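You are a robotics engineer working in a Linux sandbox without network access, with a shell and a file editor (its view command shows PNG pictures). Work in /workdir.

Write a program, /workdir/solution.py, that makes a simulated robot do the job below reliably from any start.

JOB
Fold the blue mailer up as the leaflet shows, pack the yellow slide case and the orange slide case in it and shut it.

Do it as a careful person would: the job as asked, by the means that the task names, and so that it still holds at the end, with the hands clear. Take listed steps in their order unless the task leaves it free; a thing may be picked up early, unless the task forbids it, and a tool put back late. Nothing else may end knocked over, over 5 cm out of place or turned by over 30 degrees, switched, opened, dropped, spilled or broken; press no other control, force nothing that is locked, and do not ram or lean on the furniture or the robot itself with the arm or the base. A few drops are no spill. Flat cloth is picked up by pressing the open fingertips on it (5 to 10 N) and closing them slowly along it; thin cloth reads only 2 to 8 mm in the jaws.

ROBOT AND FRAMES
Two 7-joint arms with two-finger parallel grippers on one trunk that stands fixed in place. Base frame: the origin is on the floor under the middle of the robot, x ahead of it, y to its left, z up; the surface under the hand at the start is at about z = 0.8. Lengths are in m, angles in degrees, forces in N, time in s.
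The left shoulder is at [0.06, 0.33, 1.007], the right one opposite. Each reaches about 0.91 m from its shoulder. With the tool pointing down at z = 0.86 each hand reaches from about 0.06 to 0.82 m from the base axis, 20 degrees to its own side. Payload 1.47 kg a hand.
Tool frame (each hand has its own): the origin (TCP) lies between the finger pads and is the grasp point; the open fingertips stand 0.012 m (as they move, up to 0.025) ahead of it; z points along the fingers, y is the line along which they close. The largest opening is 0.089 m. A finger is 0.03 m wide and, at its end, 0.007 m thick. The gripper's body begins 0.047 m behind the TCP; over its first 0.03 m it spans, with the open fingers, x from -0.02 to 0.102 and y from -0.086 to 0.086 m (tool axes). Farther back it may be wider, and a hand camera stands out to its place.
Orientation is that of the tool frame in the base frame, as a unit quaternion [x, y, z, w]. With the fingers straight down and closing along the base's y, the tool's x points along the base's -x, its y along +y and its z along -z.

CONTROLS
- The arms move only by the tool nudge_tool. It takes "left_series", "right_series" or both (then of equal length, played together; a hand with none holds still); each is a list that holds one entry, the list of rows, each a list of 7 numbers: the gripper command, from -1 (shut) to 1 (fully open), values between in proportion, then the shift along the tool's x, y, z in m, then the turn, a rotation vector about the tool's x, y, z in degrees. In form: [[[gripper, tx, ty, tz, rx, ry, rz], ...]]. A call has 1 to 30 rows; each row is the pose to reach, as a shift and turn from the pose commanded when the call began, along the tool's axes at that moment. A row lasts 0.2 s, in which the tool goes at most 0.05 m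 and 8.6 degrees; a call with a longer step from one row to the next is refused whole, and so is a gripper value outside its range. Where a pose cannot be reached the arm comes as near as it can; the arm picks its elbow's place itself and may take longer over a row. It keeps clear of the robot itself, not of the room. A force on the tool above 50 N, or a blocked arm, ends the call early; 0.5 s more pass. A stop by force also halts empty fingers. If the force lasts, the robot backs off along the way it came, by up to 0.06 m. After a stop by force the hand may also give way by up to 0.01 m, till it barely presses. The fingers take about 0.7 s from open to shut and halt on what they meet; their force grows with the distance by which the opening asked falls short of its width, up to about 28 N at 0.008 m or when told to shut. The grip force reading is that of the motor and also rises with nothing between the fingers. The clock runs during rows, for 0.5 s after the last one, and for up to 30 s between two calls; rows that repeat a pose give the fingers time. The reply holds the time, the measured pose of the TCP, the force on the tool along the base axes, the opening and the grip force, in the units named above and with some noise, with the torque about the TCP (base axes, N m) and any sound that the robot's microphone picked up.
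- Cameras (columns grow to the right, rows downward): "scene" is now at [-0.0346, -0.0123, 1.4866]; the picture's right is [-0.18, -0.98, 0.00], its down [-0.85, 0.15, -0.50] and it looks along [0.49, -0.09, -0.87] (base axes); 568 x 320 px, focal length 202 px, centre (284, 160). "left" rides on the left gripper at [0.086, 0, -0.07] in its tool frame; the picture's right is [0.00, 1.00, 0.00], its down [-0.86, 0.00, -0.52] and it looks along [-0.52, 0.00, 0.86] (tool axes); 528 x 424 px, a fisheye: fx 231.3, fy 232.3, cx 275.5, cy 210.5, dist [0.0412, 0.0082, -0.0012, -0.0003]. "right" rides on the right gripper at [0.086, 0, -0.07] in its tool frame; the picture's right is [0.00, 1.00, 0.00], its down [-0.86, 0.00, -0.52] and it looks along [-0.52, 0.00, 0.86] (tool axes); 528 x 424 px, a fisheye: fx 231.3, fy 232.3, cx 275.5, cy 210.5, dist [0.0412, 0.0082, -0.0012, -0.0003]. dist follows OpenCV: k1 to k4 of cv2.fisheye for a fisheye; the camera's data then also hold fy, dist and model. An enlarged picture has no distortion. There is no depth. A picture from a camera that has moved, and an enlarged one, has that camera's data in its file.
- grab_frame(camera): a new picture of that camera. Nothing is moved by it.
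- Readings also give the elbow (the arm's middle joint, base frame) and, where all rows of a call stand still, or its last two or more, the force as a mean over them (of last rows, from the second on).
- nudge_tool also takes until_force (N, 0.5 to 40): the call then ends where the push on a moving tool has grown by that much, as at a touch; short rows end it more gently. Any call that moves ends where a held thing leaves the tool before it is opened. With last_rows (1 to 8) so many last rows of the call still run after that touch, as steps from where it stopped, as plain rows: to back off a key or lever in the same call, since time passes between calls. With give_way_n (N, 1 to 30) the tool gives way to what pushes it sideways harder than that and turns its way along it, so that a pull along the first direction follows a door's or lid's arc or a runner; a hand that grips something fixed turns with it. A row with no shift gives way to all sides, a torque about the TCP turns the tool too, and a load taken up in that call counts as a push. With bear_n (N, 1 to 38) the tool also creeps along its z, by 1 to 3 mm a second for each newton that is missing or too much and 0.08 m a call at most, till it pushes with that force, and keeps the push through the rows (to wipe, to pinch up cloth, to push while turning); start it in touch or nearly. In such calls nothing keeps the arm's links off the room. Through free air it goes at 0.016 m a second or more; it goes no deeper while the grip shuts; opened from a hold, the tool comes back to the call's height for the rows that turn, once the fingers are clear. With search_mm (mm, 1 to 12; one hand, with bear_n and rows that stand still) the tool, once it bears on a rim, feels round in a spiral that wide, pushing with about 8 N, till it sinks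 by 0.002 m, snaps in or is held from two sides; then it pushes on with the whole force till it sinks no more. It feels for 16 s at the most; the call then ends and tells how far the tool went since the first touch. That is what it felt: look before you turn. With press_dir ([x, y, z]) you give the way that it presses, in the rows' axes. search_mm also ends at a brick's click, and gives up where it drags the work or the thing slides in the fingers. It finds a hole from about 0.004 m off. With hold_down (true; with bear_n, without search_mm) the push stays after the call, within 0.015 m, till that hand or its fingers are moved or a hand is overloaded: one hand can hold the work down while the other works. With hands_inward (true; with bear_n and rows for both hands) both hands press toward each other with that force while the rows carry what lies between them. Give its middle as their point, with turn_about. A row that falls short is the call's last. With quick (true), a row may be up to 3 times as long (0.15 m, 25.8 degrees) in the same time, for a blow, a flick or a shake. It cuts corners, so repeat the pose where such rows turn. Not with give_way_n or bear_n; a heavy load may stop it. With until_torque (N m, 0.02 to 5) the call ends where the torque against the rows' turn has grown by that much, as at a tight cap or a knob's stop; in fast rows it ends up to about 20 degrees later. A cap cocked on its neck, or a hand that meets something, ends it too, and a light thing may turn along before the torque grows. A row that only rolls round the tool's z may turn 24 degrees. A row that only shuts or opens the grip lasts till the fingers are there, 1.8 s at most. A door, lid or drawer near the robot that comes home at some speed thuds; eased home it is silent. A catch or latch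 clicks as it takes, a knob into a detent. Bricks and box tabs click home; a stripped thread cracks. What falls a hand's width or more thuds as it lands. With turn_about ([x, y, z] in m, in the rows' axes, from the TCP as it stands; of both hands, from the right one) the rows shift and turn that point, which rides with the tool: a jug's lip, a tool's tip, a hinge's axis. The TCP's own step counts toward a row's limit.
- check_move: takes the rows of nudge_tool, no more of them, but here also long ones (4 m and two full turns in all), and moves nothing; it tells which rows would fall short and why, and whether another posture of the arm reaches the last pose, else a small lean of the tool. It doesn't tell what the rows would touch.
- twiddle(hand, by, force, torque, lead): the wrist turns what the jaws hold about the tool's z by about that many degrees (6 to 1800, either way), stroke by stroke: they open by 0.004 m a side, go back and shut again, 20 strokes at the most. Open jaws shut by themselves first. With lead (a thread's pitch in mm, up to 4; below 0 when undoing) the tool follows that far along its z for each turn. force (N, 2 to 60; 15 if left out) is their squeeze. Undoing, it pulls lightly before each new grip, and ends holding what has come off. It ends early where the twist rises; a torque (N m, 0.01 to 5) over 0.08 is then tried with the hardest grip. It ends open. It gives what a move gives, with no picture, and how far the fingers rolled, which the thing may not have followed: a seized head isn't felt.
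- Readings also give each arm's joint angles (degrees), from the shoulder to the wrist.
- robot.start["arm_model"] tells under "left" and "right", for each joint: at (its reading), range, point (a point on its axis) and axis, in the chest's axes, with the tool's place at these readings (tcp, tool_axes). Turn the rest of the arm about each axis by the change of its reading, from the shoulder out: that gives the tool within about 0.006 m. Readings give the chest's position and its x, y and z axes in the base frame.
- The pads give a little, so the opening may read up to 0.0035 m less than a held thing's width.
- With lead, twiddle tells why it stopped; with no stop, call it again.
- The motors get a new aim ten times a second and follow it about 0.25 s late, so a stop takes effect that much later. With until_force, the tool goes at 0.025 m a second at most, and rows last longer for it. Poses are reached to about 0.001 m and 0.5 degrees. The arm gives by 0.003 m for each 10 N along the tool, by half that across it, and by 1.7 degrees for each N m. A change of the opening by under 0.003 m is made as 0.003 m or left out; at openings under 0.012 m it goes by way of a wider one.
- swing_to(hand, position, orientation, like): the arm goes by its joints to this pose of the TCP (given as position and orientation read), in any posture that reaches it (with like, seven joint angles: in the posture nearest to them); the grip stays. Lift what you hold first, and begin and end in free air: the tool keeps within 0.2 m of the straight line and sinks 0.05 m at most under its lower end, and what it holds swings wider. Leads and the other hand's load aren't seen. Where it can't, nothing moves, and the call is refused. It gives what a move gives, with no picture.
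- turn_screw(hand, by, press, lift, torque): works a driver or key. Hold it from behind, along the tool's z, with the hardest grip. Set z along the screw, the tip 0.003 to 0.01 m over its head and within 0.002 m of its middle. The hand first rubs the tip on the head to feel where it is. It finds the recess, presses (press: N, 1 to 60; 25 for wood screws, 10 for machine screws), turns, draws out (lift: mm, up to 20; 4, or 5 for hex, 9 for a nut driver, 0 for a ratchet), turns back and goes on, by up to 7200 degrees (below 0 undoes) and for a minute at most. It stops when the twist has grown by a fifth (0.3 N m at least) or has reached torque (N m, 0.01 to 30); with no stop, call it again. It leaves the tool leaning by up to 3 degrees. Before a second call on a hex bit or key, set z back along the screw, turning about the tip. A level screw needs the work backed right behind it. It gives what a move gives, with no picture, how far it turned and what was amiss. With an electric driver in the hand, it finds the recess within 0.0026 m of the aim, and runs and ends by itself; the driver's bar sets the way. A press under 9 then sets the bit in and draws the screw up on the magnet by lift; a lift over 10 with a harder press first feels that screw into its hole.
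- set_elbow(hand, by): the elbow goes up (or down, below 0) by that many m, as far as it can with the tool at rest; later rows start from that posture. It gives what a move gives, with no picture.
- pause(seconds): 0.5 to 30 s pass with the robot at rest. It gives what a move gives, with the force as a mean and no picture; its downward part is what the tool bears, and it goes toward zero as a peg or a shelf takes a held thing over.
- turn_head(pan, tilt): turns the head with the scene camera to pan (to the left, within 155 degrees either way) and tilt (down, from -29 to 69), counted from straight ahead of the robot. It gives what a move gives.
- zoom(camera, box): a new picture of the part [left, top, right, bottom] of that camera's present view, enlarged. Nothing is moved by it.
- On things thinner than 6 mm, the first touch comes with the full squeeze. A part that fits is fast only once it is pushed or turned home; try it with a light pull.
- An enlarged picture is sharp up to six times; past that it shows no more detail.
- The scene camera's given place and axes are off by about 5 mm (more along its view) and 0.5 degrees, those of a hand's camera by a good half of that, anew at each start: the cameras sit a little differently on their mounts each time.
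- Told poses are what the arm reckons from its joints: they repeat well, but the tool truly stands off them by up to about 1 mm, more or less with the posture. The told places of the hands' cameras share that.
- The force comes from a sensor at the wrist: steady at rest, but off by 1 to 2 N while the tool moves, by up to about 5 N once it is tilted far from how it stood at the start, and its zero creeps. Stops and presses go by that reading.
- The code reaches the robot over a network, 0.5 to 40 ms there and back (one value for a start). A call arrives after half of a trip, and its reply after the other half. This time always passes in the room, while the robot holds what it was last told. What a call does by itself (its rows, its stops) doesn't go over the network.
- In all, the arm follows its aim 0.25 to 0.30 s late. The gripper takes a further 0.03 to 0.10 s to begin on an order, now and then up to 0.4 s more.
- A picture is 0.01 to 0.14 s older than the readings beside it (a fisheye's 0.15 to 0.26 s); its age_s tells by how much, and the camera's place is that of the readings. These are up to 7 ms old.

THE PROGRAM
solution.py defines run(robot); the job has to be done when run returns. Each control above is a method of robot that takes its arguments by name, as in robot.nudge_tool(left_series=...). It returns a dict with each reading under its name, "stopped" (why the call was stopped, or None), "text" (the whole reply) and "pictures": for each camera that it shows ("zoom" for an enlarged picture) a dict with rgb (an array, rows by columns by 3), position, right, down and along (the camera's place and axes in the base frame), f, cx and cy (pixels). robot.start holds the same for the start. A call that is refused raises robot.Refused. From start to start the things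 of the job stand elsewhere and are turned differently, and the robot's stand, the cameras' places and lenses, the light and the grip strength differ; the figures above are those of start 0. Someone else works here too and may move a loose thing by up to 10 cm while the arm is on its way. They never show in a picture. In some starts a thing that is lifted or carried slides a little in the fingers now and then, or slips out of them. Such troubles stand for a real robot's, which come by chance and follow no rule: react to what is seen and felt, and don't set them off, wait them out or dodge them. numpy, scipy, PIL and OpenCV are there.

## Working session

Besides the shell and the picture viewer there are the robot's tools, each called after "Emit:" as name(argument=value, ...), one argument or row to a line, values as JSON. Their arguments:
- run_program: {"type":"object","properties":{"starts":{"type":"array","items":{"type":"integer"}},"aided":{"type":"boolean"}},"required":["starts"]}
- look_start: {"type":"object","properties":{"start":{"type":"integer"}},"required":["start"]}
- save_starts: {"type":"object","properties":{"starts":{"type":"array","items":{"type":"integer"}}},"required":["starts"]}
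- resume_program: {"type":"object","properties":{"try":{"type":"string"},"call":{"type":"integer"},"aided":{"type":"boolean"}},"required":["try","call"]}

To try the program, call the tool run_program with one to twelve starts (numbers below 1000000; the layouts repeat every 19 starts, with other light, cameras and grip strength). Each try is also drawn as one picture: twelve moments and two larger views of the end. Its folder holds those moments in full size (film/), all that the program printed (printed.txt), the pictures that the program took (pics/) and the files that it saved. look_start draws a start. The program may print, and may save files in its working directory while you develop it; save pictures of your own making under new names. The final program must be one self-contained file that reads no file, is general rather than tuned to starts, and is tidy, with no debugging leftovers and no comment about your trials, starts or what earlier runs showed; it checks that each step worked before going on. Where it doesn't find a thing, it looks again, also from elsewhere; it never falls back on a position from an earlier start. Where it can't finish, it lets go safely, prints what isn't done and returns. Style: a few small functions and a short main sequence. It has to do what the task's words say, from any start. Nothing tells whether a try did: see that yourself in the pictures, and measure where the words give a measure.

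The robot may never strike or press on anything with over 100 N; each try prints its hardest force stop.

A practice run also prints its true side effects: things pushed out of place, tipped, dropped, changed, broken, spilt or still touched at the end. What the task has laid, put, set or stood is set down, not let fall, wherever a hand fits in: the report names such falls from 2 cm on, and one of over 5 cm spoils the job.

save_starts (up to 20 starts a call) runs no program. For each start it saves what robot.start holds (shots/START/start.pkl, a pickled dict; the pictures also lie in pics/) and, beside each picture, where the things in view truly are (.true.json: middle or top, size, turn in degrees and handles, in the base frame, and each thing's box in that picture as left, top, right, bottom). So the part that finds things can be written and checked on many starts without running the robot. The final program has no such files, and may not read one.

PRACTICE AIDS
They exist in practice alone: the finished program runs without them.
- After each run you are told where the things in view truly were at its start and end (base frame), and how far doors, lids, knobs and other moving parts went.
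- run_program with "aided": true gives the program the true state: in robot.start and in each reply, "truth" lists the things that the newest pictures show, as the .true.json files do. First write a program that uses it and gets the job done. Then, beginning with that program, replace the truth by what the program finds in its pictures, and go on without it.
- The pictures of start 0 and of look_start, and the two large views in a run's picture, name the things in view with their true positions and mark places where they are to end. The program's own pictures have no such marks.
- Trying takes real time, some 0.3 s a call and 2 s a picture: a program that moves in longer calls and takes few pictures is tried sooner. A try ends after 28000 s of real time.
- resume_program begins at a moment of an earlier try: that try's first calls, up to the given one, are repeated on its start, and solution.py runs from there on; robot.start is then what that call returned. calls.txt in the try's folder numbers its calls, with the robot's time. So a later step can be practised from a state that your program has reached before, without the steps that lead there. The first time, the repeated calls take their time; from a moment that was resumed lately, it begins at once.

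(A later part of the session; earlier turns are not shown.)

```bash
cd /workdir; cmp solution.py old/final_072.py && echo same; ls runs | tail -15; ls runs/072_start266; cat runs/072_start266/printed.txt; wc -l solution.py
```

```text
same
069_start236
070_start236
071_start256
072_start261
072_start262
072_start264
072_start265
072_start266
072_start267
072_start268
072_start270
072_start272
072_start274
072_start275
072_start279
calls.txt
film
film.png
pics
printed.txt
solution.py
950 solution.py
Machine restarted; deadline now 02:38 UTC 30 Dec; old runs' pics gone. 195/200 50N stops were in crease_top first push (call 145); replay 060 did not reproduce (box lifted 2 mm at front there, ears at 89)
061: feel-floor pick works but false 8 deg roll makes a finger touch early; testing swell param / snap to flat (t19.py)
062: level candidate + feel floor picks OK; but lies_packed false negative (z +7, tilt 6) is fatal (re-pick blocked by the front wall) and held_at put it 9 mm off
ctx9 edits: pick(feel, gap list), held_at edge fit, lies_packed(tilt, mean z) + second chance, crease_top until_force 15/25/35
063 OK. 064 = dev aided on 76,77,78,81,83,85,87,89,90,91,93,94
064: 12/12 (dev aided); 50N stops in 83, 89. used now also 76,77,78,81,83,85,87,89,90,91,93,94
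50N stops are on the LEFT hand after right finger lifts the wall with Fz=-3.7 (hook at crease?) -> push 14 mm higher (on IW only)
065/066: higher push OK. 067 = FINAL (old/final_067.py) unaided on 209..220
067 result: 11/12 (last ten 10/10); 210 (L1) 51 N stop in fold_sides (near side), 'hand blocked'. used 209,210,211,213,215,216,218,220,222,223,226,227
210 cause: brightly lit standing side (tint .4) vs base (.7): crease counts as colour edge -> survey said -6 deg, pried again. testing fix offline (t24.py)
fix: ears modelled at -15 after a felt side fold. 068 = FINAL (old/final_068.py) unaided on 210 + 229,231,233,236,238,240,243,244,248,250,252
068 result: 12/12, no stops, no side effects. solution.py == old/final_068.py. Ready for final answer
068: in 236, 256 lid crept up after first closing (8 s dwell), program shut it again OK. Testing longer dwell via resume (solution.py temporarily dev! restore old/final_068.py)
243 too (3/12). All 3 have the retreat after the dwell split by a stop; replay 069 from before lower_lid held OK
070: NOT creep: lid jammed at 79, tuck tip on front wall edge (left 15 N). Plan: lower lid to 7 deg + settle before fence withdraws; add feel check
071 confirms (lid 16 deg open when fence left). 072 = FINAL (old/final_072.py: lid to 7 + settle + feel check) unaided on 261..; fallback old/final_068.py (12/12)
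```

```bash
cd /workdir; cat solution.py | head -520
```

```text
"""Folds the blue mailer, packs the two slide cases in it and shuts it. Lengths in mm, angles in degrees.

The mailer's frame has its origin under the middle of the base, y toward the lid and x away from the robot.
A hand's pose is the array (x, y, z of the TCP, yaw, lean vector, finger gap).
"""
import re

import cv2
import numpy as np
from scipy.optimize import least_squares
from scipy.spatial.transform import Rotation as Rot

X, Y, Z = np.eye(3)
OTHER = {'left': 'right', 'right': 'left'}
SIDE = {'left': 1, 'right': -1}
TRAVEL_HEIGHT = 135
ENOUGH_EDGE_POINTS = 38
EAR_SPLAY = -15  # Folding a side far over bends its ears outward.


class Unfinished(Exception):
    pass


# ---------------------------------------------------------------- arms

def turn(axis, degrees):
    return Rot.from_rotvec(np.radians(degrees) * np.asarray(axis, float))


def wrap(degrees, period=360):
    return (degrees + period / 2) % period - period / 2


def swing(flat, up, angle):
    """A panel's direction and its outer normal at a fold angle."""
    c, s = np.cos(np.radians(angle)), np.sin(np.radians(angle))
    return flat * c + up * s, flat * s - up * c


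def attitude(yaw, lean):
    """Fingers down, turned by yaw, with the wrist leant toward the vector lean."""
    return turn(np.cross(Z, lean), 1) * turn(Z, yaw) * turn(Y, 180)


def tip_length(gap):
    return np.sqrt(55.0 ** 2 - (gap / 2 - 8) ** 2) - 29.4


def pose(point, yaw, lean, gap, pad=None):
    """Hand pose with the fingertips' middle at point, or the inner face of the finger on the side pad."""
    hand = attitude(yaw, lean)
    tcp = point - tip_length(gap) * hand.apply(Z)
    if pad is not None:
        tcp = tcp - gap / 2 * np.sign(hand.apply(Y) @ pad) * hand.apply(Y)
    return np.r_[tcp, yaw, lean, gap]


def shifted(hand_pose, by):
    return hand_pose + np.r_[by, np.zeros(5)]


class Arms:
    """Keeps the poses that the hands were last told, and turns waypoints into rows."""

    def __init__(self, robot):
        self.robot, self.reply, self.clicks, self.bearing = robot, robot.start, 0, {}
        self.mount = {camera: np.zeros(6) for camera in ('left', 'right', 'scene')}
        self.cast = {camera: np.ones(3) for camera in self.mount}
        self.zero = {hand: np.zeros(3) for hand in OTHER}
        self.aim = {hand: np.r_[np.zeros(7), self.gap(hand)] for hand in OTHER}
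        self.aim = {hand: self.measured(hand) for hand in OTHER}

    def position(self, hand):
        return 1000 * np.array(self.reply[hand + '_position'])

    def gap(self, hand):
        return 1000 * self.reply[hand + '_finger_gap']

    def force(self, hand):
        return self.reply[hand + '_force'] - self.zero[hand]

    def measured(self, hand):
        reached, aim = Rot.from_quat(self.reply[hand + '_orientation']), self.aim[hand]
        up = -reached.apply(Z)
        lean = np.r_[up[:2], 0] * np.degrees(1 / np.sinc(np.arccos(min(up[2], 1)) / np.pi))
        yaw = -(attitude(0, lean).inv() * reached).as_rotvec(degrees=True)[2]
        return np.r_[self.position(hand), aim[3] + wrap(yaw - aim[3]), lean, aim[7]]

    def rows(self, hand, poses):
        start = self.aim[hand]
        back = attitude(start[3], start[4:7]).inv()
        return [np.r_[np.clip(p[7] / 44.5 - 1, -1, 1), back.apply(p[:3] - start[:3]) / 1000,
                      (back * attitude(p[3], p[4:7])).as_rotvec(degrees=True)].tolist() for p in poses]

    def plan(self, ways, step):
        """Equally many poses for each hand, at most step apart, through the waypoints."""
        now, path = self.aim, {hand: [] for hand in ways}
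        for i in range(max(map(len, ways.values()))):
            goal = {hand: way[min(i, len(way) - 1)] for hand, way in ways.items()}
            size = max(max(np.linalg.norm(c[:3]) / step, (abs(c[3]) + np.linalg.norm(c[4:7])) / 8.4)
                       for c in (goal[hand] - now[hand] for hand in ways))
            for hand in ways:
                path[hand] += list(np.linspace(now[hand], goal[hand], int(size) + 2)[1:])
            now = goal
        return path

    def move(self, ways, step=40, rest=0, **options):
        """Leads the hands through their waypoints, and tells whether nothing stopped them."""
        path = {hand: poses + poses[-1:] * rest for hand, poses in self.plan(ways, step).items()}
        while any(path.values()):
            part = {hand: poses[:30] for hand, poses in path.items()}
            self.reply = self.robot.nudge_tool(**{h + '_series': [self.rows(h, p)] for h, p in part.items()}, **options)
            self.clicks += ' '.join(re.findall('heard:.*', self.reply['text'])).count('click')
            stop = self.reply['stopped']
            row = int((re.findall(r'row (\d+)', stop) or [1])[0]) if stop else 30
            self.aim.update({hand: poses[:row][-1] for hand, poses in part.items()})
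            path = {hand: poses[row:] or poses[-1:] * bool(stop) for hand, poses in path.items()}
            if stop:  # A stop makes both hands' measured poses their aims, so a holding hand must press anew.
                idle = {hand: [self.aim[hand]] for hand in OTHER if hand not in path}
                self.aim = {hand: self.measured(hand) for hand in OTHER}
                if 'left the tool' not in stop:
                    return False
                path = self.plan({**idle, **path}, step)
        return True

    def raise_elbow(self, hand, goal):
        """Swings the arm to goal with the elbow on top, if it has drifted to where the shoulder's range runs out."""
        first, _, third, elbow, _, wrist, roll = self.reply[hand + '_joint angles']
        if abs(third) > 30:
            self.reply = self.robot.swing_to(hand=hand, position=(goal[:3] / 1000).tolist(),
                                             orientation=attitude(goal[3], goal[4:7]).as_quat().tolist(),
                                             like=[first + third, 0, 0, elbow, 0, wrist, roll])

    def shift(self, hand, by, step=3, **options):
        return self.move({hand: [shifted(self.aim[hand], by)]}, step, **options)

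    def press(self, hand, force):
        """Bears down with the force, and keeps the push straight."""
        self.bearing = {hand: force}
        for _ in range(9):
            excess = self.force(hand) - force * Z
            if np.linalg.norm(excess) < 3:
                break
            self.shift(hand, 0.27 * excess)
        if self.force(hand)[2] < force / 2:
            raise Unfinished('the holding hand does not bear on the mailer')

    def keep_hold(self):
        for hand, force in self.bearing.items():
            if self.force(hand)[2] < force / 2:
                self.press(hand, force)

    def ease_off(self, hand):
        self.bearing = {}
        self.move({hand: [shifted(self.measured(hand), 8 * Z)]}, 5)

    def settle(self, hand, limit):
        """Makes up for the arm's give, with no more force than limit."""
        goal = self.aim[hand][:3]
        for _ in range(5):
            short = goal - self.position(hand)
            if np.linalg.norm(short) < 1.2 or np.linalg.norm(self.force(hand)) > limit:
                break
            self.shift(hand, short * min(1, 3.5 / np.linalg.norm(short)))


# ---------------------------------------------------------------- shapes

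def mirrored(half):
    return half + [(-x, y) for x, y in half[::-1]]


# Panels of the blank: parent, direction away from the crease, distance of the crease, outline.
PANELS = {
    'base': (None, X, 0, mirrored([(76.5, -76.5), (76.5, 76.5)])),
    'front wall': ('base', -Y, 76.5, mirrored([(78, -121.5), (78, -76.5)])),
    'wall top': ('front wall', -Y, 121.5, mirrored([(74, -128), (74, -121.5)])),
    'inner wall': ('wall top', -Y, 128, mirrored([(71, -172), (74, -128)])),
    'back wall': ('base', Y, 76.5, mirrored([(76.5, 76.5), (76.5, 122)])),
    'lid': ('back wall', Y, 122, mirrored([(72, 122), (72, 264.5)])),
    'tuck': ('lid', Y, 264.5, mirrored([(67, 264.5), (55, 301)]))}
ENDS = {'near': -1, 'far': 1}
PANELS.update({
    f'{end} {part}': (parent, flat, crease, [(sign * x, y) for x, y in corners[::sign]])
    for end, sign in ENDS.items() for part, parent, flat, crease, corners in (
        ('side', 'base', sign * X, 76.5, [(76.5, -74), (121.5, -74), (121.5, 74), (76.5, 74)]),
        ('back ear', end + ' side', Y, 74, [(80, 74), (120, 74), (120, 105), (110, 125.5), (80, 125.5)]),
        ('front ear', end + ' side', -Y, 73.5, [(80, -132), (110, -132), (120, -113), (120, -73.5), (80, -73.5)]),
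        ('wing', 'lid', sign * X, 72, [(72, 129), (88, 138), (101, 152), (108.5, 168), (108.5, 243), (72, 257)]))})
CASE = np.array([103, 54, 17])


def mailer_faces(place, angles):
    """Both faces of every panel, each anticlockwise seen from outside; place is x, y, z, yaw."""
    frames, faces = {None: (turn(Z, place[3]).as_matrix(), place[:3] + 1.5 * Z)}, []
    for name, (parent, flat, crease, corners) in PANELS.items():
        axes, origin = frames[parent]
        fold = cv2.Rodrigues(np.radians(angles.get(name, 0)) * np.array([flat[1], -flat[0], 0]))[0]
        axes, origin = frames[name] = axes @ fold, origin + axes @ (flat - fold @ flat) * crease
        middle = origin + np.array(corners) @ axes.T[:2]
        faces += [middle + 1.5 * axes[:, 2], middle[::-1] - 1.5 * axes[:, 2]]
    return faces


def case_faces(case):
    """The faces of a slide case, given as x, y, z, yaw and the x and y of its lean."""
    top = np.array([(1, 1, 1), (-1, 1, 1), (-1, -1, 1), (1, -1, 1)]) / 2
    cube = [np.roll(face, axis, 1) for face in (top, top[::-1] - Z) for axis in range(3)]
    return list(attitude(case[3], np.r_[case[4:], 0]).apply(np.vstack(cube) * CASE).reshape(6, 4, 3) + case[:3])


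class Box:
    """What is known of the mailer: its place and the angles of its creases."""

    def __init__(self):
        self.place, self.angles = np.array([400, 0, 815.0, 0]), dict.fromkeys(list(PANELS)[1:], 0.0)

    def way(self, vector):
        return turn(Z, self.place[3]).apply(vector)

    def at(self, points):
        return self.place[:3] + self.way(points)

    def local(self, points):
        return turn(Z, -self.place[3]).apply(points - self.place[:3])

    def pose(self, point, yaw, lean=0 * Z, gap=0, pad=None):
        return pose(self.at(point), yaw + self.place[3], self.way(lean), gap, None if pad is None else self.way(pad))


# ---------------------------------------------------------------- sight

def tint(rgb, cast, colour):
    """How strongly each pixel has the colour, whatever its brightness; from 0.25 on it counts."""
    rgb = cv2.GaussianBlur(rgb.astype(np.float32), (0, 0), 0.7)
    r, g, b = cv2.split(np.float32(rgb / cast))
    if colour == 'blue':
        return np.maximum(0, (b - r) / (b + r + 20))
    red, green, bright = (r - g) / (r + g + 20), (g - b) / (g + b + 20), np.clip(r / 40 - 1.75, 0, 1)
    if colour == 'yellow':
        too_green, too_red = np.maximum(0, 0.07 - red) * (rgb[..., 0] < 240), np.maximum(0, red - 0.17)
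        hue = 6 * green - 9 * red - 60 * too_green - 40 * too_red
    else:
        hue = 8 * red - 1.2 * green - 0.8 - 15 * np.maximum(0, 0.3 * red - green)
    return bright * np.maximum(0, hue)


class View:
    """One colour of a picture; mount is the shift and turn by which the camera is off its told place."""

    def __init__(self, picture, colour, mount, cast):
        self.picture, self.tint, self.mount = picture, tint(picture['rgb'], cast, colour), mount

    def camera(self):
        axes = np.array([self.picture[key] for key in ('right', 'down', 'along')])
        eye = 1000 * self.picture['position'] + self.mount[:3] @ axes
        return eye, cv2.Rodrigues(np.radians(self.mount[3:]))[0] @ axes

    def project(self, points):
        lens, (eye, axes) = self.picture, self.camera()
        seen = (points - eye) @ axes.T
        off = np.linalg.norm(seen[..., :2], axis=-1, keepdims=True) + 1e-9
        angle = np.minimum(np.arctan2(off, seen[..., 2:]), 1.55)
        radius = angle * np.polyval([*lens['dist'][::-1], 1], angle ** 2) if 'dist' in lens else np.tan(angle)
        return seen[..., :2] / off * radius * (lens['f'], lens.get('fy', lens['f'])) + (lens['cx'], lens['cy']) - 0.5

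    def read(self, pixels):
        return cv2.remap(self.tint, pixels.astype(np.float32), None, cv2.INTER_LINEAR)

    def cast(self, points):
        """The camera's colour cast, judged by points that are grey."""
        colours = cv2.remap(self.picture['rgb'], np.float32(self.project(points)[None]), None, cv2.INTER_LINEAR)[0]
        grey = np.median(colours[colours.min(1) > 30], axis=0)
        return grey / grey.mean()

    def share(self, points):
        return (self.read(self.project(points)[None]) > 0.25).mean()


def grid(ranges):
    return np.mgrid[ranges].reshape(3, -1).T


def look(arms, colour, cameras=OTHER):
    return [View(arms.robot.grab_frame(camera=c)['pictures'][c], colour, arms.mount[c], arms.cast[c]) for c in cameras]


def hidden(points, eye, faces):
    """Which of the points lie behind one of the faces."""
    covered, rays = np.zeros(len(points), bool), points - eye
    for face, normal in faces:
        share = (face[0] - eye) @ normal / (rays @ normal - 1e-9)
        inward = np.cross(normal, np.roll(face, -1, 0) - face)
        within = (eye + share[:, None] * rays) @ inward.T > (face * inward).sum(1)
        covered |= within.all(1) & (share > 0) & (share < 0.995)
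    return covered


def outline(view, faces):
    """Points along the visible edges: their blends of the corners, their pixels, and the way into their faces."""
    corners, eye = np.vstack(faces), view.camera()[0]
    unit, blends, facing, first = np.eye(len(corners)), [np.zeros((0, 2, len(corners)))], [], 0
    for face in faces:
        normal, ray = np.cross(face[1] - face[0], face[2] - face[1]), eye - face.mean(0)
        slant = normal @ ray / np.linalg.norm(normal) / np.linalg.norm(ray)
        if slant > 0:
            facing.append((face, normal))
        if not 0 < slant < 0.08:
            for a, b in zip(first + np.arange(len(face)), first + np.roll(np.arange(len(face)), -1)):
                shares = np.linspace(0, 1, int(np.linalg.norm(corners[b] - corners[a]) / 5) + 1)[1:-1]
                blends.append(unit[a] + (shares[:, None] + (0, 0.01))[..., None] * (unit[b] - unit[a]))
        first += len(face)
    blends = np.concatenate(blends)
    pixels, ahead = view.project(blends @ corners).transpose(1, 0, 2)
    inward = (ahead - pixels)[:, ::-1] * (1, -1)
    inward /= np.linalg.norm(inward, axis=1, keepdims=True) + 1e-9
    shown = ~hidden(blends[:, 0] @ corners, eye, facing) & ((pixels > 5) & (pixels + 5 < view.tint.shape[::-1])).all(1)
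    return blends[shown, 0], pixels[shown], inward[shown]


def edges(view, faces, reach):
    """The outline, moved to where the colour begins within reach pixels of it."""
    blends, pixels, inward = outline(view, faces)
    if not len(pixels):
        return blends, pixels, inward
    steps = np.arange(-reach, reach + 0.1, 0.5)
    inner, outer = (view.read(pixels[:, None] + (steps[:, None] + off) * inward[:, None]) for off in (1.5, -1.5))
    rise = np.maximum(inner - outer, 0) * (inner > 0.25)
    best = steps[np.argmax(rise * (1 - 0.4 * abs(steps) / reach), axis=1)]
    near = rise ** 4 * (abs(steps - best[:, None]) <= 1.5) + 1e-12
    found = (near.max(1) > 0.12 ** 4) & (abs(best) < reach)
    return blends[found], (pixels + (near @ steps / near.sum(1))[:, None] * inward)[found], inward[found]


def agreement(views, faces):
    """How long a stretch of the colour's edges the outline lies on, in steps of 8 pixels."""
    return sum(len(np.unique(edges(view, faces, 2)[1] // 8, axis=0)) for view in views)


def fit(views, shape, guess, spread, reaches=(10, 6, 4, 3)):
    """The values, within about spread of guess, at which the faces shape(values) match the views."""
    def values(change):
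        return guess + change @ np.diag(spread)[spread > 0]

    def misses(change):
        corners = np.vstack(shape(values(change)))
        off = np.concatenate([((view.project(blends @ corners) - pixels) * inward).sum(1)
                              for view, (blends, pixels, inward) in zip(views, found)])
        return np.r_[np.sign(off) * reach / 5 * np.sqrt(np.log1p((5 * off / reach) ** 2)), change]
    change = np.zeros((spread > 0).sum())
    for reach in reaches:
        faces = shape(values(change))
        found = [edges(view, faces, reach) for view in views]
        change = least_squares(misses, change, max_nfev=8).x
    return values(change)


def search(views, faces, height, yaws):
    """Scans the table for the footprint of the faces; gives x, y, z, yaw and the share that has the colour."""
    table = np.stack(np.mgrid[100:850:4, -700:800:4, height:height + 1:2], -1)[:, :, 0]
    plan = np.max([view.read(view.project(table)) for view in views], 0)
    plan = cv2.morphologyEx(np.clip(4 * plan - 0.4, 0, 1), cv2.MORPH_CLOSE, np.ones((11, 11)))
    half, best = int(abs(np.vstack(faces)).max() / 3) + 5, (-np.inf,)
    for yaw in yaws:
        stamp = np.zeros((2 * half + 1,) * 2, np.float32)
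        for face in faces:
            cv2.fillConvexPoly(stamp, np.rint(turn(Z, yaw).apply(face)[:, 1::-1] / 4 + half).astype(np.int32), 1)
        score = cv2.filter2D(plan, -1, (2 * stamp - cv2.dilate(stamp, np.ones((7, 7)))) / stamp.sum())
        best = max(best, (score.max(), *table.reshape(-1, 3)[score.argmax()], yaw))
    return np.array(best[1:], float), best[0]


def best_shift(view, faces):
    """The level shift that lays the outline best on the colour's edges, and how well it does."""
    blends, _, inward = outline(view, faces)
    shifts = grid(np.s_[-110:111:5, -110:111:5, 0:1])
    pixels = view.project(blends @ np.vstack(faces) + shifts[:, None])
    score = np.clip(view.read(pixels + 3 * inward) - view.read(pixels - 3 * inward), 0, 0.3).sum(1)
    return score.max(), shifts[score.argmax()].tolist()


def survey(box, views, *creases):
    """Measures the mailer's place and the named creases' angles; tells whether the views show the mailer."""
    def shape(values):
        return mailer_faces(values[:4], dict(zip(box.angles, values[4:])))

    def score(values):
        return agreement(views, shape(values)) / len(views)

    def refined(values, slide, reaches):
        play = [8 if name in creases else 0.7 * (angle > 20) for name, angle in box.angles.items()]
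        return fit(views, shape, values, np.r_[slide, slide, 0, slide / 4, play], reaches)
    angles = list(box.angles.values())
    (_, shift), yaw = max((best_shift(views[0], mailer_faces(box.place + (0, 0, 0, yaw), box.angles)), yaw)
                          for yaw in range(-20, 21, 4))
    kept, moved = (refined(np.r_[box.place + by, angles], 5, (10, 6, 4)) for by in (0, np.r_[shift, yaw]))
    values = moved if score(moved) > 1.2 * score(kept) else kept
    for name in creases:
        index = 4 + list(box.angles).index(name)
        trials = [np.r_[values[:index], angle, values[index + 1:]] for angle in range(-18, 121, 3)]
        values = max([values] + trials, key=lambda trial: score(trial) - abs(trial[index] - box.angles[name]) / 6)
    values = refined(values, 2, (6, 3))
    if score(values) < ENOUGH_EDGE_POINTS:
        return False
    box.place, box.angles = values[:4], dict(zip(box.angles, values[4:]))
    return True


# ---------------------------------------------------------------- moves that the steps share

def travel(arms, box, goals):
    """Takes the hands up, across and down to their goals in free air, and zeroes their forces there."""
    arms.keep_hold()
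    above = {hand: shifted(goal, Z * max(0, box.place[2] + TRAVEL_HEIGHT - goal[2])) for hand, goal in goals.items()}
    free = arms.move({hand: [shifted(arms.aim[hand], Z * max(0, top[2] - arms.aim[hand][2])), top]
                      for hand, top in above.items()}, rest=1)
    for hand in goals:
        if free and len(goals) == 2:
            arms.raise_elbow(hand, above[hand])
        if (abs(arms.measured(hand) - arms.aim[hand]) > (2, 2, 2, 0.8, 0.8, 0.8, 1, 1)).any():
            arms.aim[hand] = arms.measured(hand)
    if not (free and arms.move({hand: [above[hand], goal] for hand, goal in goals.items()}, 30, rest=1)):
        raise Unfinished('a hand is blocked on its way')
    arms.zero.update({hand: np.array(arms.reply[hand + '_force']) for hand in goals})


def lookout(box, hand, y, yaw=270):
    """From here the hand's camera looks along the mailer, or across it with a yaw of 180."""
    return box.pose((0, y, 110), yaw * SIDE[hand])


def inspect(arms, box, hand, y, expected, yaw=270):
    """Surveys the mailer from two places above y, after creases were folded to about the expected angles."""
    box.angles.update(expected)
    for higher in (0, 110):
        views = []
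        for aside in (0 * X, 70 * box.way(X if yaw == 270 else -Y)):
            travel(arms, box, {hand: shifted(lookout(box, hand, y, yaw), aside + higher * Z)})
            views += look(arms, 'blue', [hand])
        if survey(box, views, *expected):
            return
    raise Unfinished('the mailer is not to be seen')


def hold(arms, box, hand, y, lean, force, watch):
    """Pins the mailer down at y with shut fingers, while the other hand looks on from above watch."""
    def at(height):
        return box.pose((0, y, height + 6 * np.sin(np.radians(lean))), 180 * SIDE[hand], lean * SIDE[hand] * Y)
    for _ in range(3):
        travel(arms, box, {hand: at(110), OTHER[hand]: lookout(box, OTHER[hand], watch)})
        if not survey(box, look(arms, 'blue', [OTHER[hand]])):
            inspect(arms, box, OTHER[hand], watch, {})
        travel(arms, box, {hand: at(6)})
        arms.press(hand, force)
        if survey(box, look(arms, 'blue', [OTHER[hand]])) and np.linalg.norm(arms.position(hand) - at(3)[:3]) < 15:
            return
        arms.ease_off(hand)
    raise Unfinished('the mailer does not stay under the holding hand')


def pry(arms, box, hand, yaw, hinge, flat, length):
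    """Bends a flat panel up by the friction of a pad on its edge, so that the edge stays off the board."""
    def at(angle, inward, height):
        along, normal = swing(flat, Z, angle)
        return box.pose(hinge + (length - inward) * along + 1.5 * normal + height * Z, yaw, 5 * flat, 45, flat)
    outward = box.way(flat)
    travel(arms, box, {hand: at(0, -7, 8)})
    for _ in range(2):
        arms.move({hand: [at(0, -7, -2.5)]}, 4)
        floor, push = min(2, arms.position(hand)[2] - at(0, -7, 0)[2]) - 1.2, 5.5
        arms.move({hand: [at(0, push, floor)]}, 3)
        while arms.force(hand) @ outward < 13 and push < 13:
            push += min(4, (14.5 - arms.force(hand) @ outward) / 1.6)
            arms.move({hand: [at(0, push, floor)]}, 3)
        arms.move({hand: [at(angle, push, floor) for angle in np.linspace(4, 48, 7)]})
        caught = arms.force(hand) @ outward > 3
        arms.move({hand: [shifted(arms.aim[hand], 10 * outward), at(24, -7, 0), at(0, -7, 6)]}, 8)
        if caught:
            return


def fold(arms, box, name, y, watch, peak, dwell, wanted):
    """With the left hand, folds a flat panel over to peak, till it springs back to no less than wanted."""
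    _, flat, crease, corners = PANELS[name]
    hinge, length = crease * flat + (0, y, 1.5), max(np.array(corners) @ flat[:2]) - crease
    yaw, steepest = 270 if flat[0] else 180, 25 if 'side' in name else 14

    def at(angle):
        along, normal = swing(flat, Z, angle)
        lean, edge = np.interp(angle, (80, 150), (5, steepest)), hinge + length * along + 1.5 * normal
        if angle < 84:
            margin = np.interp(angle, (50, 84), (5, 0))
            point = edge - min(8 + margin, edge[2] - 1) * Z - margin * flat
        else:
            point = edge - 8 * along + 6 * max(0, np.sin(np.radians(angle + lean - 180))) * normal
        return box.pose(point, yaw, lean * flat, 45, flat)
    for _ in range(7):
        start = max(12, box.angles[name] - 25)
        if box.angles[name] > 25:
            travel(arms, box, {'left': shifted(at(start), 7 * box.way(flat))})
            peak, dwell = peak + 5, dwell * 1.5
        else:
            pry(arms, box, 'left', yaw, hinge, flat, length)
        arms.move({'left': [at(angle) for angle in np.linspace(start, peak, int((peak - start) / 9))]}, 10)
        arms.settle('left', 17)
        bent = np.linalg.norm(arms.force('left')) > 1.8
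        arms.robot.pause(seconds=min(dwell, 30) if bent else 0.5)
        arms.move({'left': [at(angle) for angle in np.linspace(peak - 10, 0.4 * peak, 6)]})
        box.angles.update({ear: EAR_SPLAY * bent for ear, (parent, *_) in PANELS.items() if parent == name})
        inspect(arms, box, 'left', watch, {name: wanted + 5 if bent else 15})
        if box.angles[name] >= wanted:
            return
    if box.angles[name] < wanted - 12:
        raise Unfinished(f'the {name} does not stay folded')


# ---------------------------------------------------------------- the blank

def find_blank(arms, box):
```

```bash
cd /workdir; sed -n '520,950p' solution.py
```

```text
def find_blank(arms, box):
    """Finds the blank, feels its height, and learns from its outline how the hand cameras sit."""
    def shape(values):
        arms.mount['left'][:], arms.mount['right'][:] = values[4:10], values[10:]
        return mailer_faces(values[:4], {})
    spread = np.r_[10, 10, 10, 3, np.tile(np.repeat((3, 0.3), 3), 2)]
    for attempt in range(3):
        views = look(arms, 'blue', arms.mount)
        place, share = search(views, mailer_faces(np.zeros(4), {}), box.place[2], range(-30, 31, 3))
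        if share < 0.7:
            travel(arms, box, {h: box.pose((-60, SIDE[h] * (200 + 100 * attempt), 300), 0, gap=45) for h in OTHER})
            continue
        box.place, views = place, views[:2]
        for yaw in (90, 180, 270):
            travel(arms, box, {h: box.pose((0, 60 + 170 * SIDE[h], 110), yaw * SIDE[h], gap=45) for h in OTHER})
            views += look(arms, 'blue')
        values = fit(views, shape, np.r_[place, np.zeros(12)], spread, (20, 12, 6, 3))
        if min(agreement([view], shape(values)) for view in views[2:]) < ENOUGH_EDGE_POINTS:
            continue
        box.place = values[:4]
        travel(arms, box, {'right': box.pose((0, -40, 13), -270)})
        if arms.shift('right', -22 * Z, 1.5, until_force=3):
            continue
        values[2], spread[2] = arms.position('right')[2] - tip_length(0) - 3, 0
        values[4:] = 0
        values = fit(views, shape, values, spread, (14, 8, 4, 3))
        shape(values)
        box.place = values[:4]
        board = box.at(grid(np.s_[-132:133:264, -200:300:5, 0:1]))
        arms.cast.update({hand: view.cast(board) for hand, view in zip(OTHER, views[-2:])})
        return
    raise Unfinished('the blank is not to be found')


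def make_room(arms, box):
    """Draws the blank away from a case that lies where a finger has to go."""
    for _ in range(2):
        inspect(arms, box, 'right', -110, {})
        views = look(arms, 'yellow', ['right']) + look(arms, 'orange', ['right'])
        if all(view.share(box.at(grid(np.s_[-25:26:2, -202:-177:2, 18:19]))) < 0.03 for view in views):
            return
        hold(arms, box, 'right', -40, 30, 10, 150)
        arms.shift('right', box.way(26 * Y), 5)
        box.place[:3] += box.way(21 * Y)
        arms.ease_off('right')


def fold_sides(arms, box):
    hold(arms, box, 'right', -40, 35, 32, 90)
    for end in ENDS:
        fold(arms, box, end + ' side', 30, 50, 149, 12, 82)


def fold_ear(arms, box, hand, name):
    """Leads shut fingers round the crease of an ear, which stands on its edge."""
    sign, flat = ENDS[name.split()[0]], PANELS[name][1]

    def at(angle):
        along, normal = swing(flat, -sign * X, angle)
        finger = max(abs(normal[:2]) @ (6, 15), abs(normal[:2]) @ (12.5, 8))
        return box.pose((77.5 * sign, 0, 10) + 74 * flat + 34 * along + (1.5 + finger) * normal, 270 * SIDE[hand])
    start, peak = box.angles[name] - 27, 150 if box.angles[name] < 40 else 162
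    travel(arms, box, {hand: at(start)})
    arms.move({hand: [at(angle) for angle in np.linspace(start + 10, peak, 16)]})
    arms.robot.pause(seconds=4)
    arms.move({hand: [at(angle) for angle in np.linspace(peak - 15, 55, 5)]})


def fold_ears(arms, box, hand, part):
    for _ in range(4):
        ears = [name for name in PANELS if part in name and box.angles[name] < 70]
        if not ears:
            return
        for name in ears:
            fold_ear(arms, box, hand, name)
        inspect(arms, box, hand, 50 * SIDE[hand], dict.fromkeys(ears, 85))
    raise Unfinished(f'a {part} does not stay in')


def turn_ears_in(arms, box):
    fold_ears(arms, box, 'left', 'back ear')
    arms.ease_off('right')
    hold(arms, box, 'left', 48, 35, 32, -80)
    fold_ears(arms, box, 'right', 'front ear')


# ---------------------------------------------------------------- the front wall

LOCKED = {'near side': 89, 'far side': 89, 'near front ear': 89.5, 'far front ear': 89.5,
          'front wall': 89.5, 'wall top': 82, 'inner wall': 97}
SPRUNG = {'front wall': 55, 'wall top': 40, 'inner wall': 40}


def front_pose(box, y, z, lean, gap=0, pad=None):
    """The right hand on the mailer's middle line, its wrist leant toward the front."""
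    return box.pose((0, y, z), -180, -lean * Y, gap, pad)


def raise_front(arms, box):
    """Lifts the front wall by the edge of the inner wall, so that a finger gets under it."""
    def at(wall, knee, inward=6.2):
        _, y, z = (0, -76.5, 1.5) + 48 * swing(-Y, Z, wall)[0] + 47.5 * swing(-Y, Z, wall + knee)[0]
        return front_pose(box, y + inward, max(z - 9, 2.7), 22, 45, -Y)
    arc = ((0, 10), (4, 17), (9, 22), (16, 27), (25, 30), (35, 34), (45, 37), (55, 38))
    for _ in range(5):
        pry(arms, box, 'right', -180, np.array([0, -121.5, 1.5]), -Y, 50.5)
        arms.move({'right': [at(0, 10, -4)] + [at(*angles) for angles in arc]}, 8)
        arms.move({'right': [front_pose(box, y, z, 22, 45, -Y) for y, z in ((-150, 60), (-165, 90))]}, 15)
        inspect(arms, box, 'right', -120, {'front wall': 28, 'inner wall': 15})
        if box.angles['front wall'] > 18:
            return
    raise Unfinished('the front wall does not come up')


def crease_top(arms, box, way, dwell):
    """Pushes the front wall upright from below, goes over it by way, and presses the wall top flat on the ears."""
    for _ in range(3):
        travel(arms, box, {'right': front_pose(box, -172, 12, 35)})
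        push = [front_pose(box, y, way[0][1] - lower, 35) for y, lower in ((-125, 32), (-105, 18), (-86.5, 8))]
        if arms.move({'right': push}, 8) and arms.move({'right': [front_pose(box, *point) for point in way]}, 3):
            break
        inspect(arms, box, 'right', -120, {'front wall': 45})
    else:
        raise Unfinished('the front wall jams')
    for z in (40, 36, 32, 28):
        arms.move({'right': [front_pose(box, way[-1][0], z, 0)]}, 3, rest=4)
        if arms.position('right')[2] < front_pose(box, 0, 48.3, 0)[2]:
            break
    arms.robot.pause(seconds=dwell)


def roll_pose(box, angle, lean, gap=None, along=28):
    """The right hand astride the front wall, its inner finger on the inner wall, which is rolled over by angle."""
    down, normal = swing(-Y, Z, 90 + angle)
    across, up = swing(Y, Z, lean)[0], swing(Y, Z, lean + 90)[0]
    finger = max(0, -6 * across @ normal, -(12.5 * across + 8 * up) @ normal)
    _, y, z = (0, -76.5, 46.5) + 6.5 * swing(-Y, Z, 90 + angle / 2)[0] + along * down + (1.5 + finger) * normal
    return front_pose(box, y, z, lean, (y + 78) / across[1] if gap is None else gap, Y)


def pinch_pose(box, gap, depth, lean=12):
    """The right hand leant inward, its outer pad reaching depth down past the front wall's upper edge."""
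    _, y, z = (0, -78, 47) - depth * swing(Z, Y, lean)[0]
    return np.r_[front_pose(box, y, z, -lean, max(gap, (-68.5 - y) / np.cos(np.radians(lean))), -Y)[:7], gap]


def straddle_front(arms, box, again):
    """Creases the wall top and gets astride it. Once the inner wall has been bent, the way over the top is lower."""
    if again:
        crease_top(arms, box, ((-82, 46, 35), (-78, 51, 35), (-72, 53, 22), (-67, 52, 8), (-65, 46, 0)), 20)
        travel(arms, box, {'right': shifted(roll_pose(box, 90, 25), box.way(-35 * Y))})
    else:
        over = ((-83, 60, 35), (-75, 66, 25), (-66, 64, 12), (-66, 57, 0), (-68, 50, 0), (-69, 45, 0))
        crease_top(arms, box, over, 4)
        opening = ((80, 0, 0, 9), (80, 0, 64, 14), (80, 25, 64, 22))
        arms.move({'right': [roll_pose(box, *stage) for stage in opening]}, 4, rest=2)


def roll_front(arms, box):
    """Rolls the inner wall in; a low, slanting pinch lifts its tabs over the base, and they drop into their slots.

    Tells whether the fingers closed on both walls lying together.
    """
    arms.move({'right': [roll_pose(box, *stage) for stage in ((90, 25), (110, 20), (130, 12), (145, 5))]}, 3)
    for _ in range(4):
        for stage in ((33, 28), (27, 29), (21, 28), (14, 27), (7, 26)):
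            arms.move({'right': [pinch_pose(box, *stage)]}, 3, rest=1)
        if arms.gap('right') < 16:
            break
    doubled = 10 < arms.gap('right') < 16
    for stage in ((12, 30), (16, 33), (20, 33)):
        arms.move({'right': [pinch_pose(box, *stage)]}, 3, rest=1)
    arms.move({'right': [front_pose(box, -70, z, 0, 40) for z in (22, 60)]}, 10)
    return doubled


def fold_front(arms, box):
    raise_front(arms, box)
    arms.clicks = 0
    for attempt in range(3):
        straddle_front(arms, box, attempt > 0)
        doubled = roll_front(arms, box)
        box.angles.update(LOCKED)
        inspect(arms, box, 'right', -30, {'front wall': 89} if doubled else SPRUNG, 180)
        if doubled and box.angles['front wall'] > 70:
            break
    else:
        raise Unfinished('the tabs are not in their slots')
    box.angles.update(LOCKED)
    for z in (42, 37, 32):
        arms.move({'right': [front_pose(box, -69, 60, 0)]}, 20)
        arms.move({'right': [front_pose(box, -69, z, 0)]}, 3, rest=2)
        if arms.clicks >= 2:
            break


# ---------------------------------------------------------------- the lid

def push_away(arms, box, distance):
    """Slides the mailer away from the robot, with two fingers on its near side."""
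    arms.ease_off('right')
    travel(arms, box, {'right': box.pose((-101, 45, 25), -180, gap=45)})
    arms.shift('right', box.way((8 + distance) * X), 6)
    arms.shift('right', box.way(-8 * X), 6)
    box.place[:3] += box.way(distance * X)


def crease_lid(arms, box):
    """Folds the wings square, and the tuck only half way: its spring is what keeps the lid shut."""
    arms.ease_off('left')
    hold(arms, box, 'right', 168, 30, 32, 290)
    fold(arms, box, 'far wing', 226, 260, 176, 6, 90)
    if box.place[0] < 355:  # The left arm cannot fold up tightly enough to reach a wing just below its shoulder.
        push_away(arms, box, 362 - box.place[0])
        hold(arms, box, 'right', 168, 30, 32, 290)
    fold(arms, box, 'near wing', 226, 260, 176, 6, 90)
    fold(arms, box, 'tuck', 0, 260, 92, 0.5, 33)


def raise_back(arms, box):
    """Wedges a slanting finger under the lid and pushes lid and back wall upright."""
    def at(y, z):
        return box.pose((0, y, z), 180, 45 * Y)
    for _ in range(3):
        arms.ease_off('right')
        hold(arms, box, 'right', -25, 12, 20, 200)
        travel(arms, box, {'left': at(315, 6)})
        arms.move({'left': [at(278, 5), at(268, 10), at(254, 13)]}, 6)
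        wedge = [(67.5, -24.5) + 187 * swing(Y, Z, angle)[0][1:] for angle in (20, 30, 40, 50)]
        push = [(76.5, 1.5) + radius * swing(Y, Z, angle)[0][1:] for radius, angle in ((130, 58), (100, 75), (85, 90))]
        arms.move({'left': [at(*point) for point in wedge + push]}, 12)
        arms.robot.pause(seconds=4)
        arms.move({'left': [at(120, 70), at(200, 55)]}, 15)
        arms.ease_off('right')
        inspect(arms, box, 'right', 10, {'back wall': 45}, 180)
        if box.angles['back wall'] > 30:
            return
        arms.move({'left': [at(330, 30)]})
    raise Unfinished('the back wall does not come up')


def lid_pose(box, opening, wall=90):
    """The left hand astride the lid's crease: one finger behind the back wall, one on the lid, open by opening."""
    lean = min(45, opening + 13)
    (along, normal), across = swing(Y, Z, 180 - opening), swing(-Y, Z, lean)[0]
    point = (0, 76.5, 1.5) + 45.5 * swing(Y, Z, wall)[0] + 52 * along + (1.5 + max(0, -6 * across @ normal)) * normal
    return box.pose(point, 180, lean * Y, max(55, (point[1] - 78) / across[1]), -Y)


def fence_pose(box, y, z, lean=0):
    """The right hand with the narrow sides of its fingers toward the mailer, their corners at y, z."""
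    return box.pose((0, y, z) - 15 * swing(Y, Z, lean)[0], -270, -lean * Y, 40)


def lower_lid(arms, box, dwell):
    """The left hand lowers the lid; the right one braces the front wall, then leads the tuck in behind it.

    Tells whether the lid was felt to go all the way down.
    """
    travel(arms, box, {'right': fence_pose(box, -88, 40, 40)})
    arms.move({'right': [fence_pose(box, -78.5, 40, 40)], 'left': [lid_pose(box, 135, 45)]}, 10, rest=2)
    stages = ((115, 62), (100, 78), (88, 88), (70,), (55,), (40,), (30,), (22,))
    arms.move({'left': [lid_pose(box, *stage) for stage in stages]}, 6)
    arms.move({'right': [fence_pose(box, *point) for point in ((-95, 42, 40), (-106, 60, 20), (-102, 76))]}, 10)
    arc = [(-57, 89.5) + 36.5 * swing(-Y, -Z, angle - 22)[0][1:] for angle in (45, 60, 75, 90, 100)]
    arms.move({'right': [fence_pose(box, *point) for point in arc]}, 3)
    arms.move({'right': [fence_pose(box, -66, 51)], 'left': [lid_pose(box, 16), lid_pose(box, 7)]}, 2)
    arms.settle('left', 12)
    arms.move({'right': [fence_pose(box, -90, 55)]}, 4)
    arms.move({'left': [lid_pose(box, -2)]}, 2)
    down = arms.position('left')[2] < lid_pose(box, -2)[2] + 5
    arms.robot.pause(seconds=dwell)
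    arms.move({'left': [shifted(arms.aim['left'], box.way(way)) for way in ((0, 8, 10), (0, 120, 40))]}, 8)
    return down


def shut(arms, box):
    for dwell in (8, 16, 30):
        inspect(arms, box, 'right', -30, {}, 180)
        down = lower_lid(arms, box, dwell)
        travel(arms, box, {'right': lookout(box, 'right', -30, 180)})
        if look(arms, 'orange', ['right'])[0].share(box.at(grid(np.s_[-50:51:4, -50:1:4, 21:22]))) > 0.1:
            box.angles.update({'back wall': 60, 'lid': 50})
            continue
        box.angles.update({'back wall': 87, 'tuck': 87})
        inspect(arms, box, 'right', 0, {'lid': 93}, 180)
        if down and box.angles['lid'] > 85:
            return
    raise Unfinished('the lid does not stay shut')


# ---------------------------------------------------------------- the slide cases

def grasp_pose(case, height, gap):
    """The right hand across the case, with the tips of the shut grip at height over its middle."""
    yaw, lean = wrap(case[3], 180) - 180, np.r_[case[4:], 0]
    return np.r_[pose(case[:3] - height * attitude(yaw, lean).apply(Z), yaw, lean, CASE[1])[:7], gap]


def fit_case(views, guess):
    """The case's pose near guess, lying flat or propped on an edge, or None if the last view does not bear it out."""
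    spread = np.array([10, 10, 8, 8, 10, 10])
    x, y, z, yaw, *_ = fit(views, case_faces, np.r_[guess, 0, 0], spread, (14, 8, 5, 3))
    flat = fit(views, case_faces, np.r_[x, y, z, yaw, 0, 0], np.r_[spread[:4], 0, 0], (5, 4, 3))
    leans = [turn(Z, yaw + side).apply(20 * X)[:2] for side in range(0, 360, 90)]
    propped = [fit(views, case_faces, np.r_[x, y, guess[2], yaw, lean], spread, (5, 4, 3)) for lean in leans]
    case = max([flat] + propped, key=lambda case: agreement(views, case_faces(case)) - np.hypot(*case[4:]) / 2)
    return case if agreement(views[-1:], case_faces(case)) > 30 else None


def find_case(arms, box, colour):
    """Looks for a slide case from one place after another, and measures it from two sides."""
    for attempt, (x, y) in enumerate(((0, -250), (0, -150), (-40, -380), (60, -280), (-60, -200), (0, -60))):
        travel(arms, box, {'right': box.pose((x, y, 170), -180, gap=72)})
        views = look(arms, colour, ['right'])
        spot, share = search(views, case_faces(np.zeros(6)), box.place[2] + 14, range(0, 180, 6))
        if share > 0.45:
            guess, aside = spot - (0, 0, 7, 0), attempt % 3 * 25 * (Z - X)
            travel(arms, box, {'right': shifted(grasp_pose(np.r_[guess, 0, 0], 70, 72), aside)})
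            case = fit_case(views + look(arms, colour, ['right']), guess)
            if case is not None:
                return case
    raise Unfinished(f'the {colour} slide case is not to be found')


def holds_case(arms):
    return abs(arms.gap('right') - CASE[1]) < 6 and arms.reply['right_grip_force'] > 8


def held_at(arms, colour):
    """The middle of the case that is held level; the hand's own place if the case is hard to make out."""
    hand, views = arms.aim['right'], look(arms, colour, ['right'])
    spot, share = search(views, case_faces(np.zeros(6)), hand[2] - 15, hand[3:4])
    case = fit(views, case_faces, np.r_[spot - (0, 0, 6, 0), 0, 0], np.array([10, 10, 6, 4, 0, 0]), (20, 12, 6, 4))
    return case[:3] if share > 0.45 else hand[:3]


def open_grip(arms, gap):
    arms.move({'right': [np.r_[arms.aim['right'][:7], gap]]}, rest=3)


def pick(arms, box, colour, case, gap):
    """Feels what the case lies on, lifts it by the upper half of its sides, and puts it back if it is held askew."""
    arms.move({'right': [grasp_pose(case, 45, gap), grasp_pose(case, 16, gap)]}, 15)
    arms.move({'right': [grasp_pose(case, -25, gap)]}, 3, until_force=4)
    felt = arms.position('right')[2] - tip_length(gap) + CASE[2] / 2
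    if felt < case[2] + 12:
        case = np.r_[case[:2], min(case[2], felt), case[3:]]
        arms.move({'right': [grasp_pose(case, -1, gap)]}, 5)
        arms.move({'right': [grasp_pose(case, -1, 47)]}, rest=3)
    if holds_case(arms):
        level = np.r_[case[:2], box.place[2] + 75, case[3], 0, 0]
        arms.move({'right': [grasp_pose(case, 15, 47), grasp_pose(level, -1, 47)]}, 12)
    if holds_case(arms):
        if np.linalg.norm(held_at(arms, colour)[:2] - case[:2]) < 25:
            return True
        arms.move({'right': [grasp_pose(case, 15, 47)]}, 12)
        arms.move({'right': [grasp_pose(case, -1, 47)]}, 5, until_force=8)
    open_grip(arms, gap)
    return False


def place(arms, box, colour, y):
    """Carries the case just over the front wall and sets it down at y; tells whether it came all the way."""
    def at(x, y, z):
        return np.r_[box.pose((x, y, z), -180, gap=CASE[1])[:7], 47]
    arms.move({'right': [at(0, -125, 74)]}, 25)
    if not holds_case(arms):
        return False
    x = -np.clip(box.local(held_at(arms, colour))[0], -55, 55)
    arms.move({'right': [at(x, -125, 74), at(x, -24, 74)]}, 25)
    if y > 0:
        arms.move({'right': [at(x, -20, 35), at(x, y, 25)]}, 12)
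    if holds_case(arms):
        arms.move({'right': [at(x, y, 9.5)]}, 5, until_force=8)
    arrived = holds_case(arms)
    open_grip(arms, 60)
    arms.shift('right', 25 * Z, 10)
    return arrived


def lies_packed(box, case, y):
    """Whether the case lies flat at y on the mailer's base, clear of where the wings and the tuck go."""
    corners = box.local(np.vstack(case_faces(case))) - (0, y, 0)
    return (abs(corners[:, :2]) < (63, 36)).all() and corners[:, 2].mean() < 23 and np.hypot(*case[4:]) < 11


def pack(arms, box, colour, y):
    for gap in (72, 72, 61, 72, 61, 72):
        inspect(arms, box, 'right', 0, {}, 180)
        case = find_case(arms, box, colour)
        if not lies_packed(box, case, y) and pick(arms, box, colour, case, gap) and place(arms, box, colour, y):
            travel(arms, box, {'right': lookout(box, 'right', 0, 180)})
            case = fit_case(look(arms, colour, ['right']), np.r_[box.at((0, y, 12)), box.place[3]])
        if case is not None and lies_packed(box, case, y):
            return
    raise Unfinished(f'the {colour} slide case does not lie flat in the mailer')


def withdraw(arms, box):
    """Sets down a case that is still held, and takes the hands clear."""
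    if holds_case(arms):
        arms.shift('right', Z * (box.place[2] - arms.aim['right'][2]), 5, until_force=6)
    arms.move({hand: [np.r_[arms.measured(hand)[:7], arms.gap(hand) + 8]] for hand in OTHER}, rest=2)
    arms.move({hand: [shifted(arms.aim[hand], (0, 0, 40)), shifted(arms.aim[hand], (0, 50 * SIDE[hand], 90))]
               for hand in OTHER}, 20)


# ---------------------------------------------------------------- the job

STEPS = [('find the blank', find_blank),
         ('make room for the fingers', make_room),
         ('fold the sides up', fold_sides),
         ('turn the ears in', turn_ears_in),
         ('roll and lock the front wall', fold_front),
         ('fold the wings and the tuck', crease_lid),
         ('raise the back wall', raise_back),
         ('pack the yellow slide case', lambda arms, box: pack(arms, box, 'yellow', 41)),
         ('pack the orange slide case', lambda arms, box: pack(arms, box, 'orange', -24)),
         ('shut the lid', shut)]


def run(robot):
    arms, box = Arms(robot), Box()
    for number, (_, step) in enumerate(STEPS):
        try:
            step(arms, box)
        except (Unfinished, robot.Refused) as reason:
            print(f'Stopped: {reason}. Not done:', ', '.join(title for title, _ in STEPS[number:]))
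            break
    withdraw(arms, box)
```

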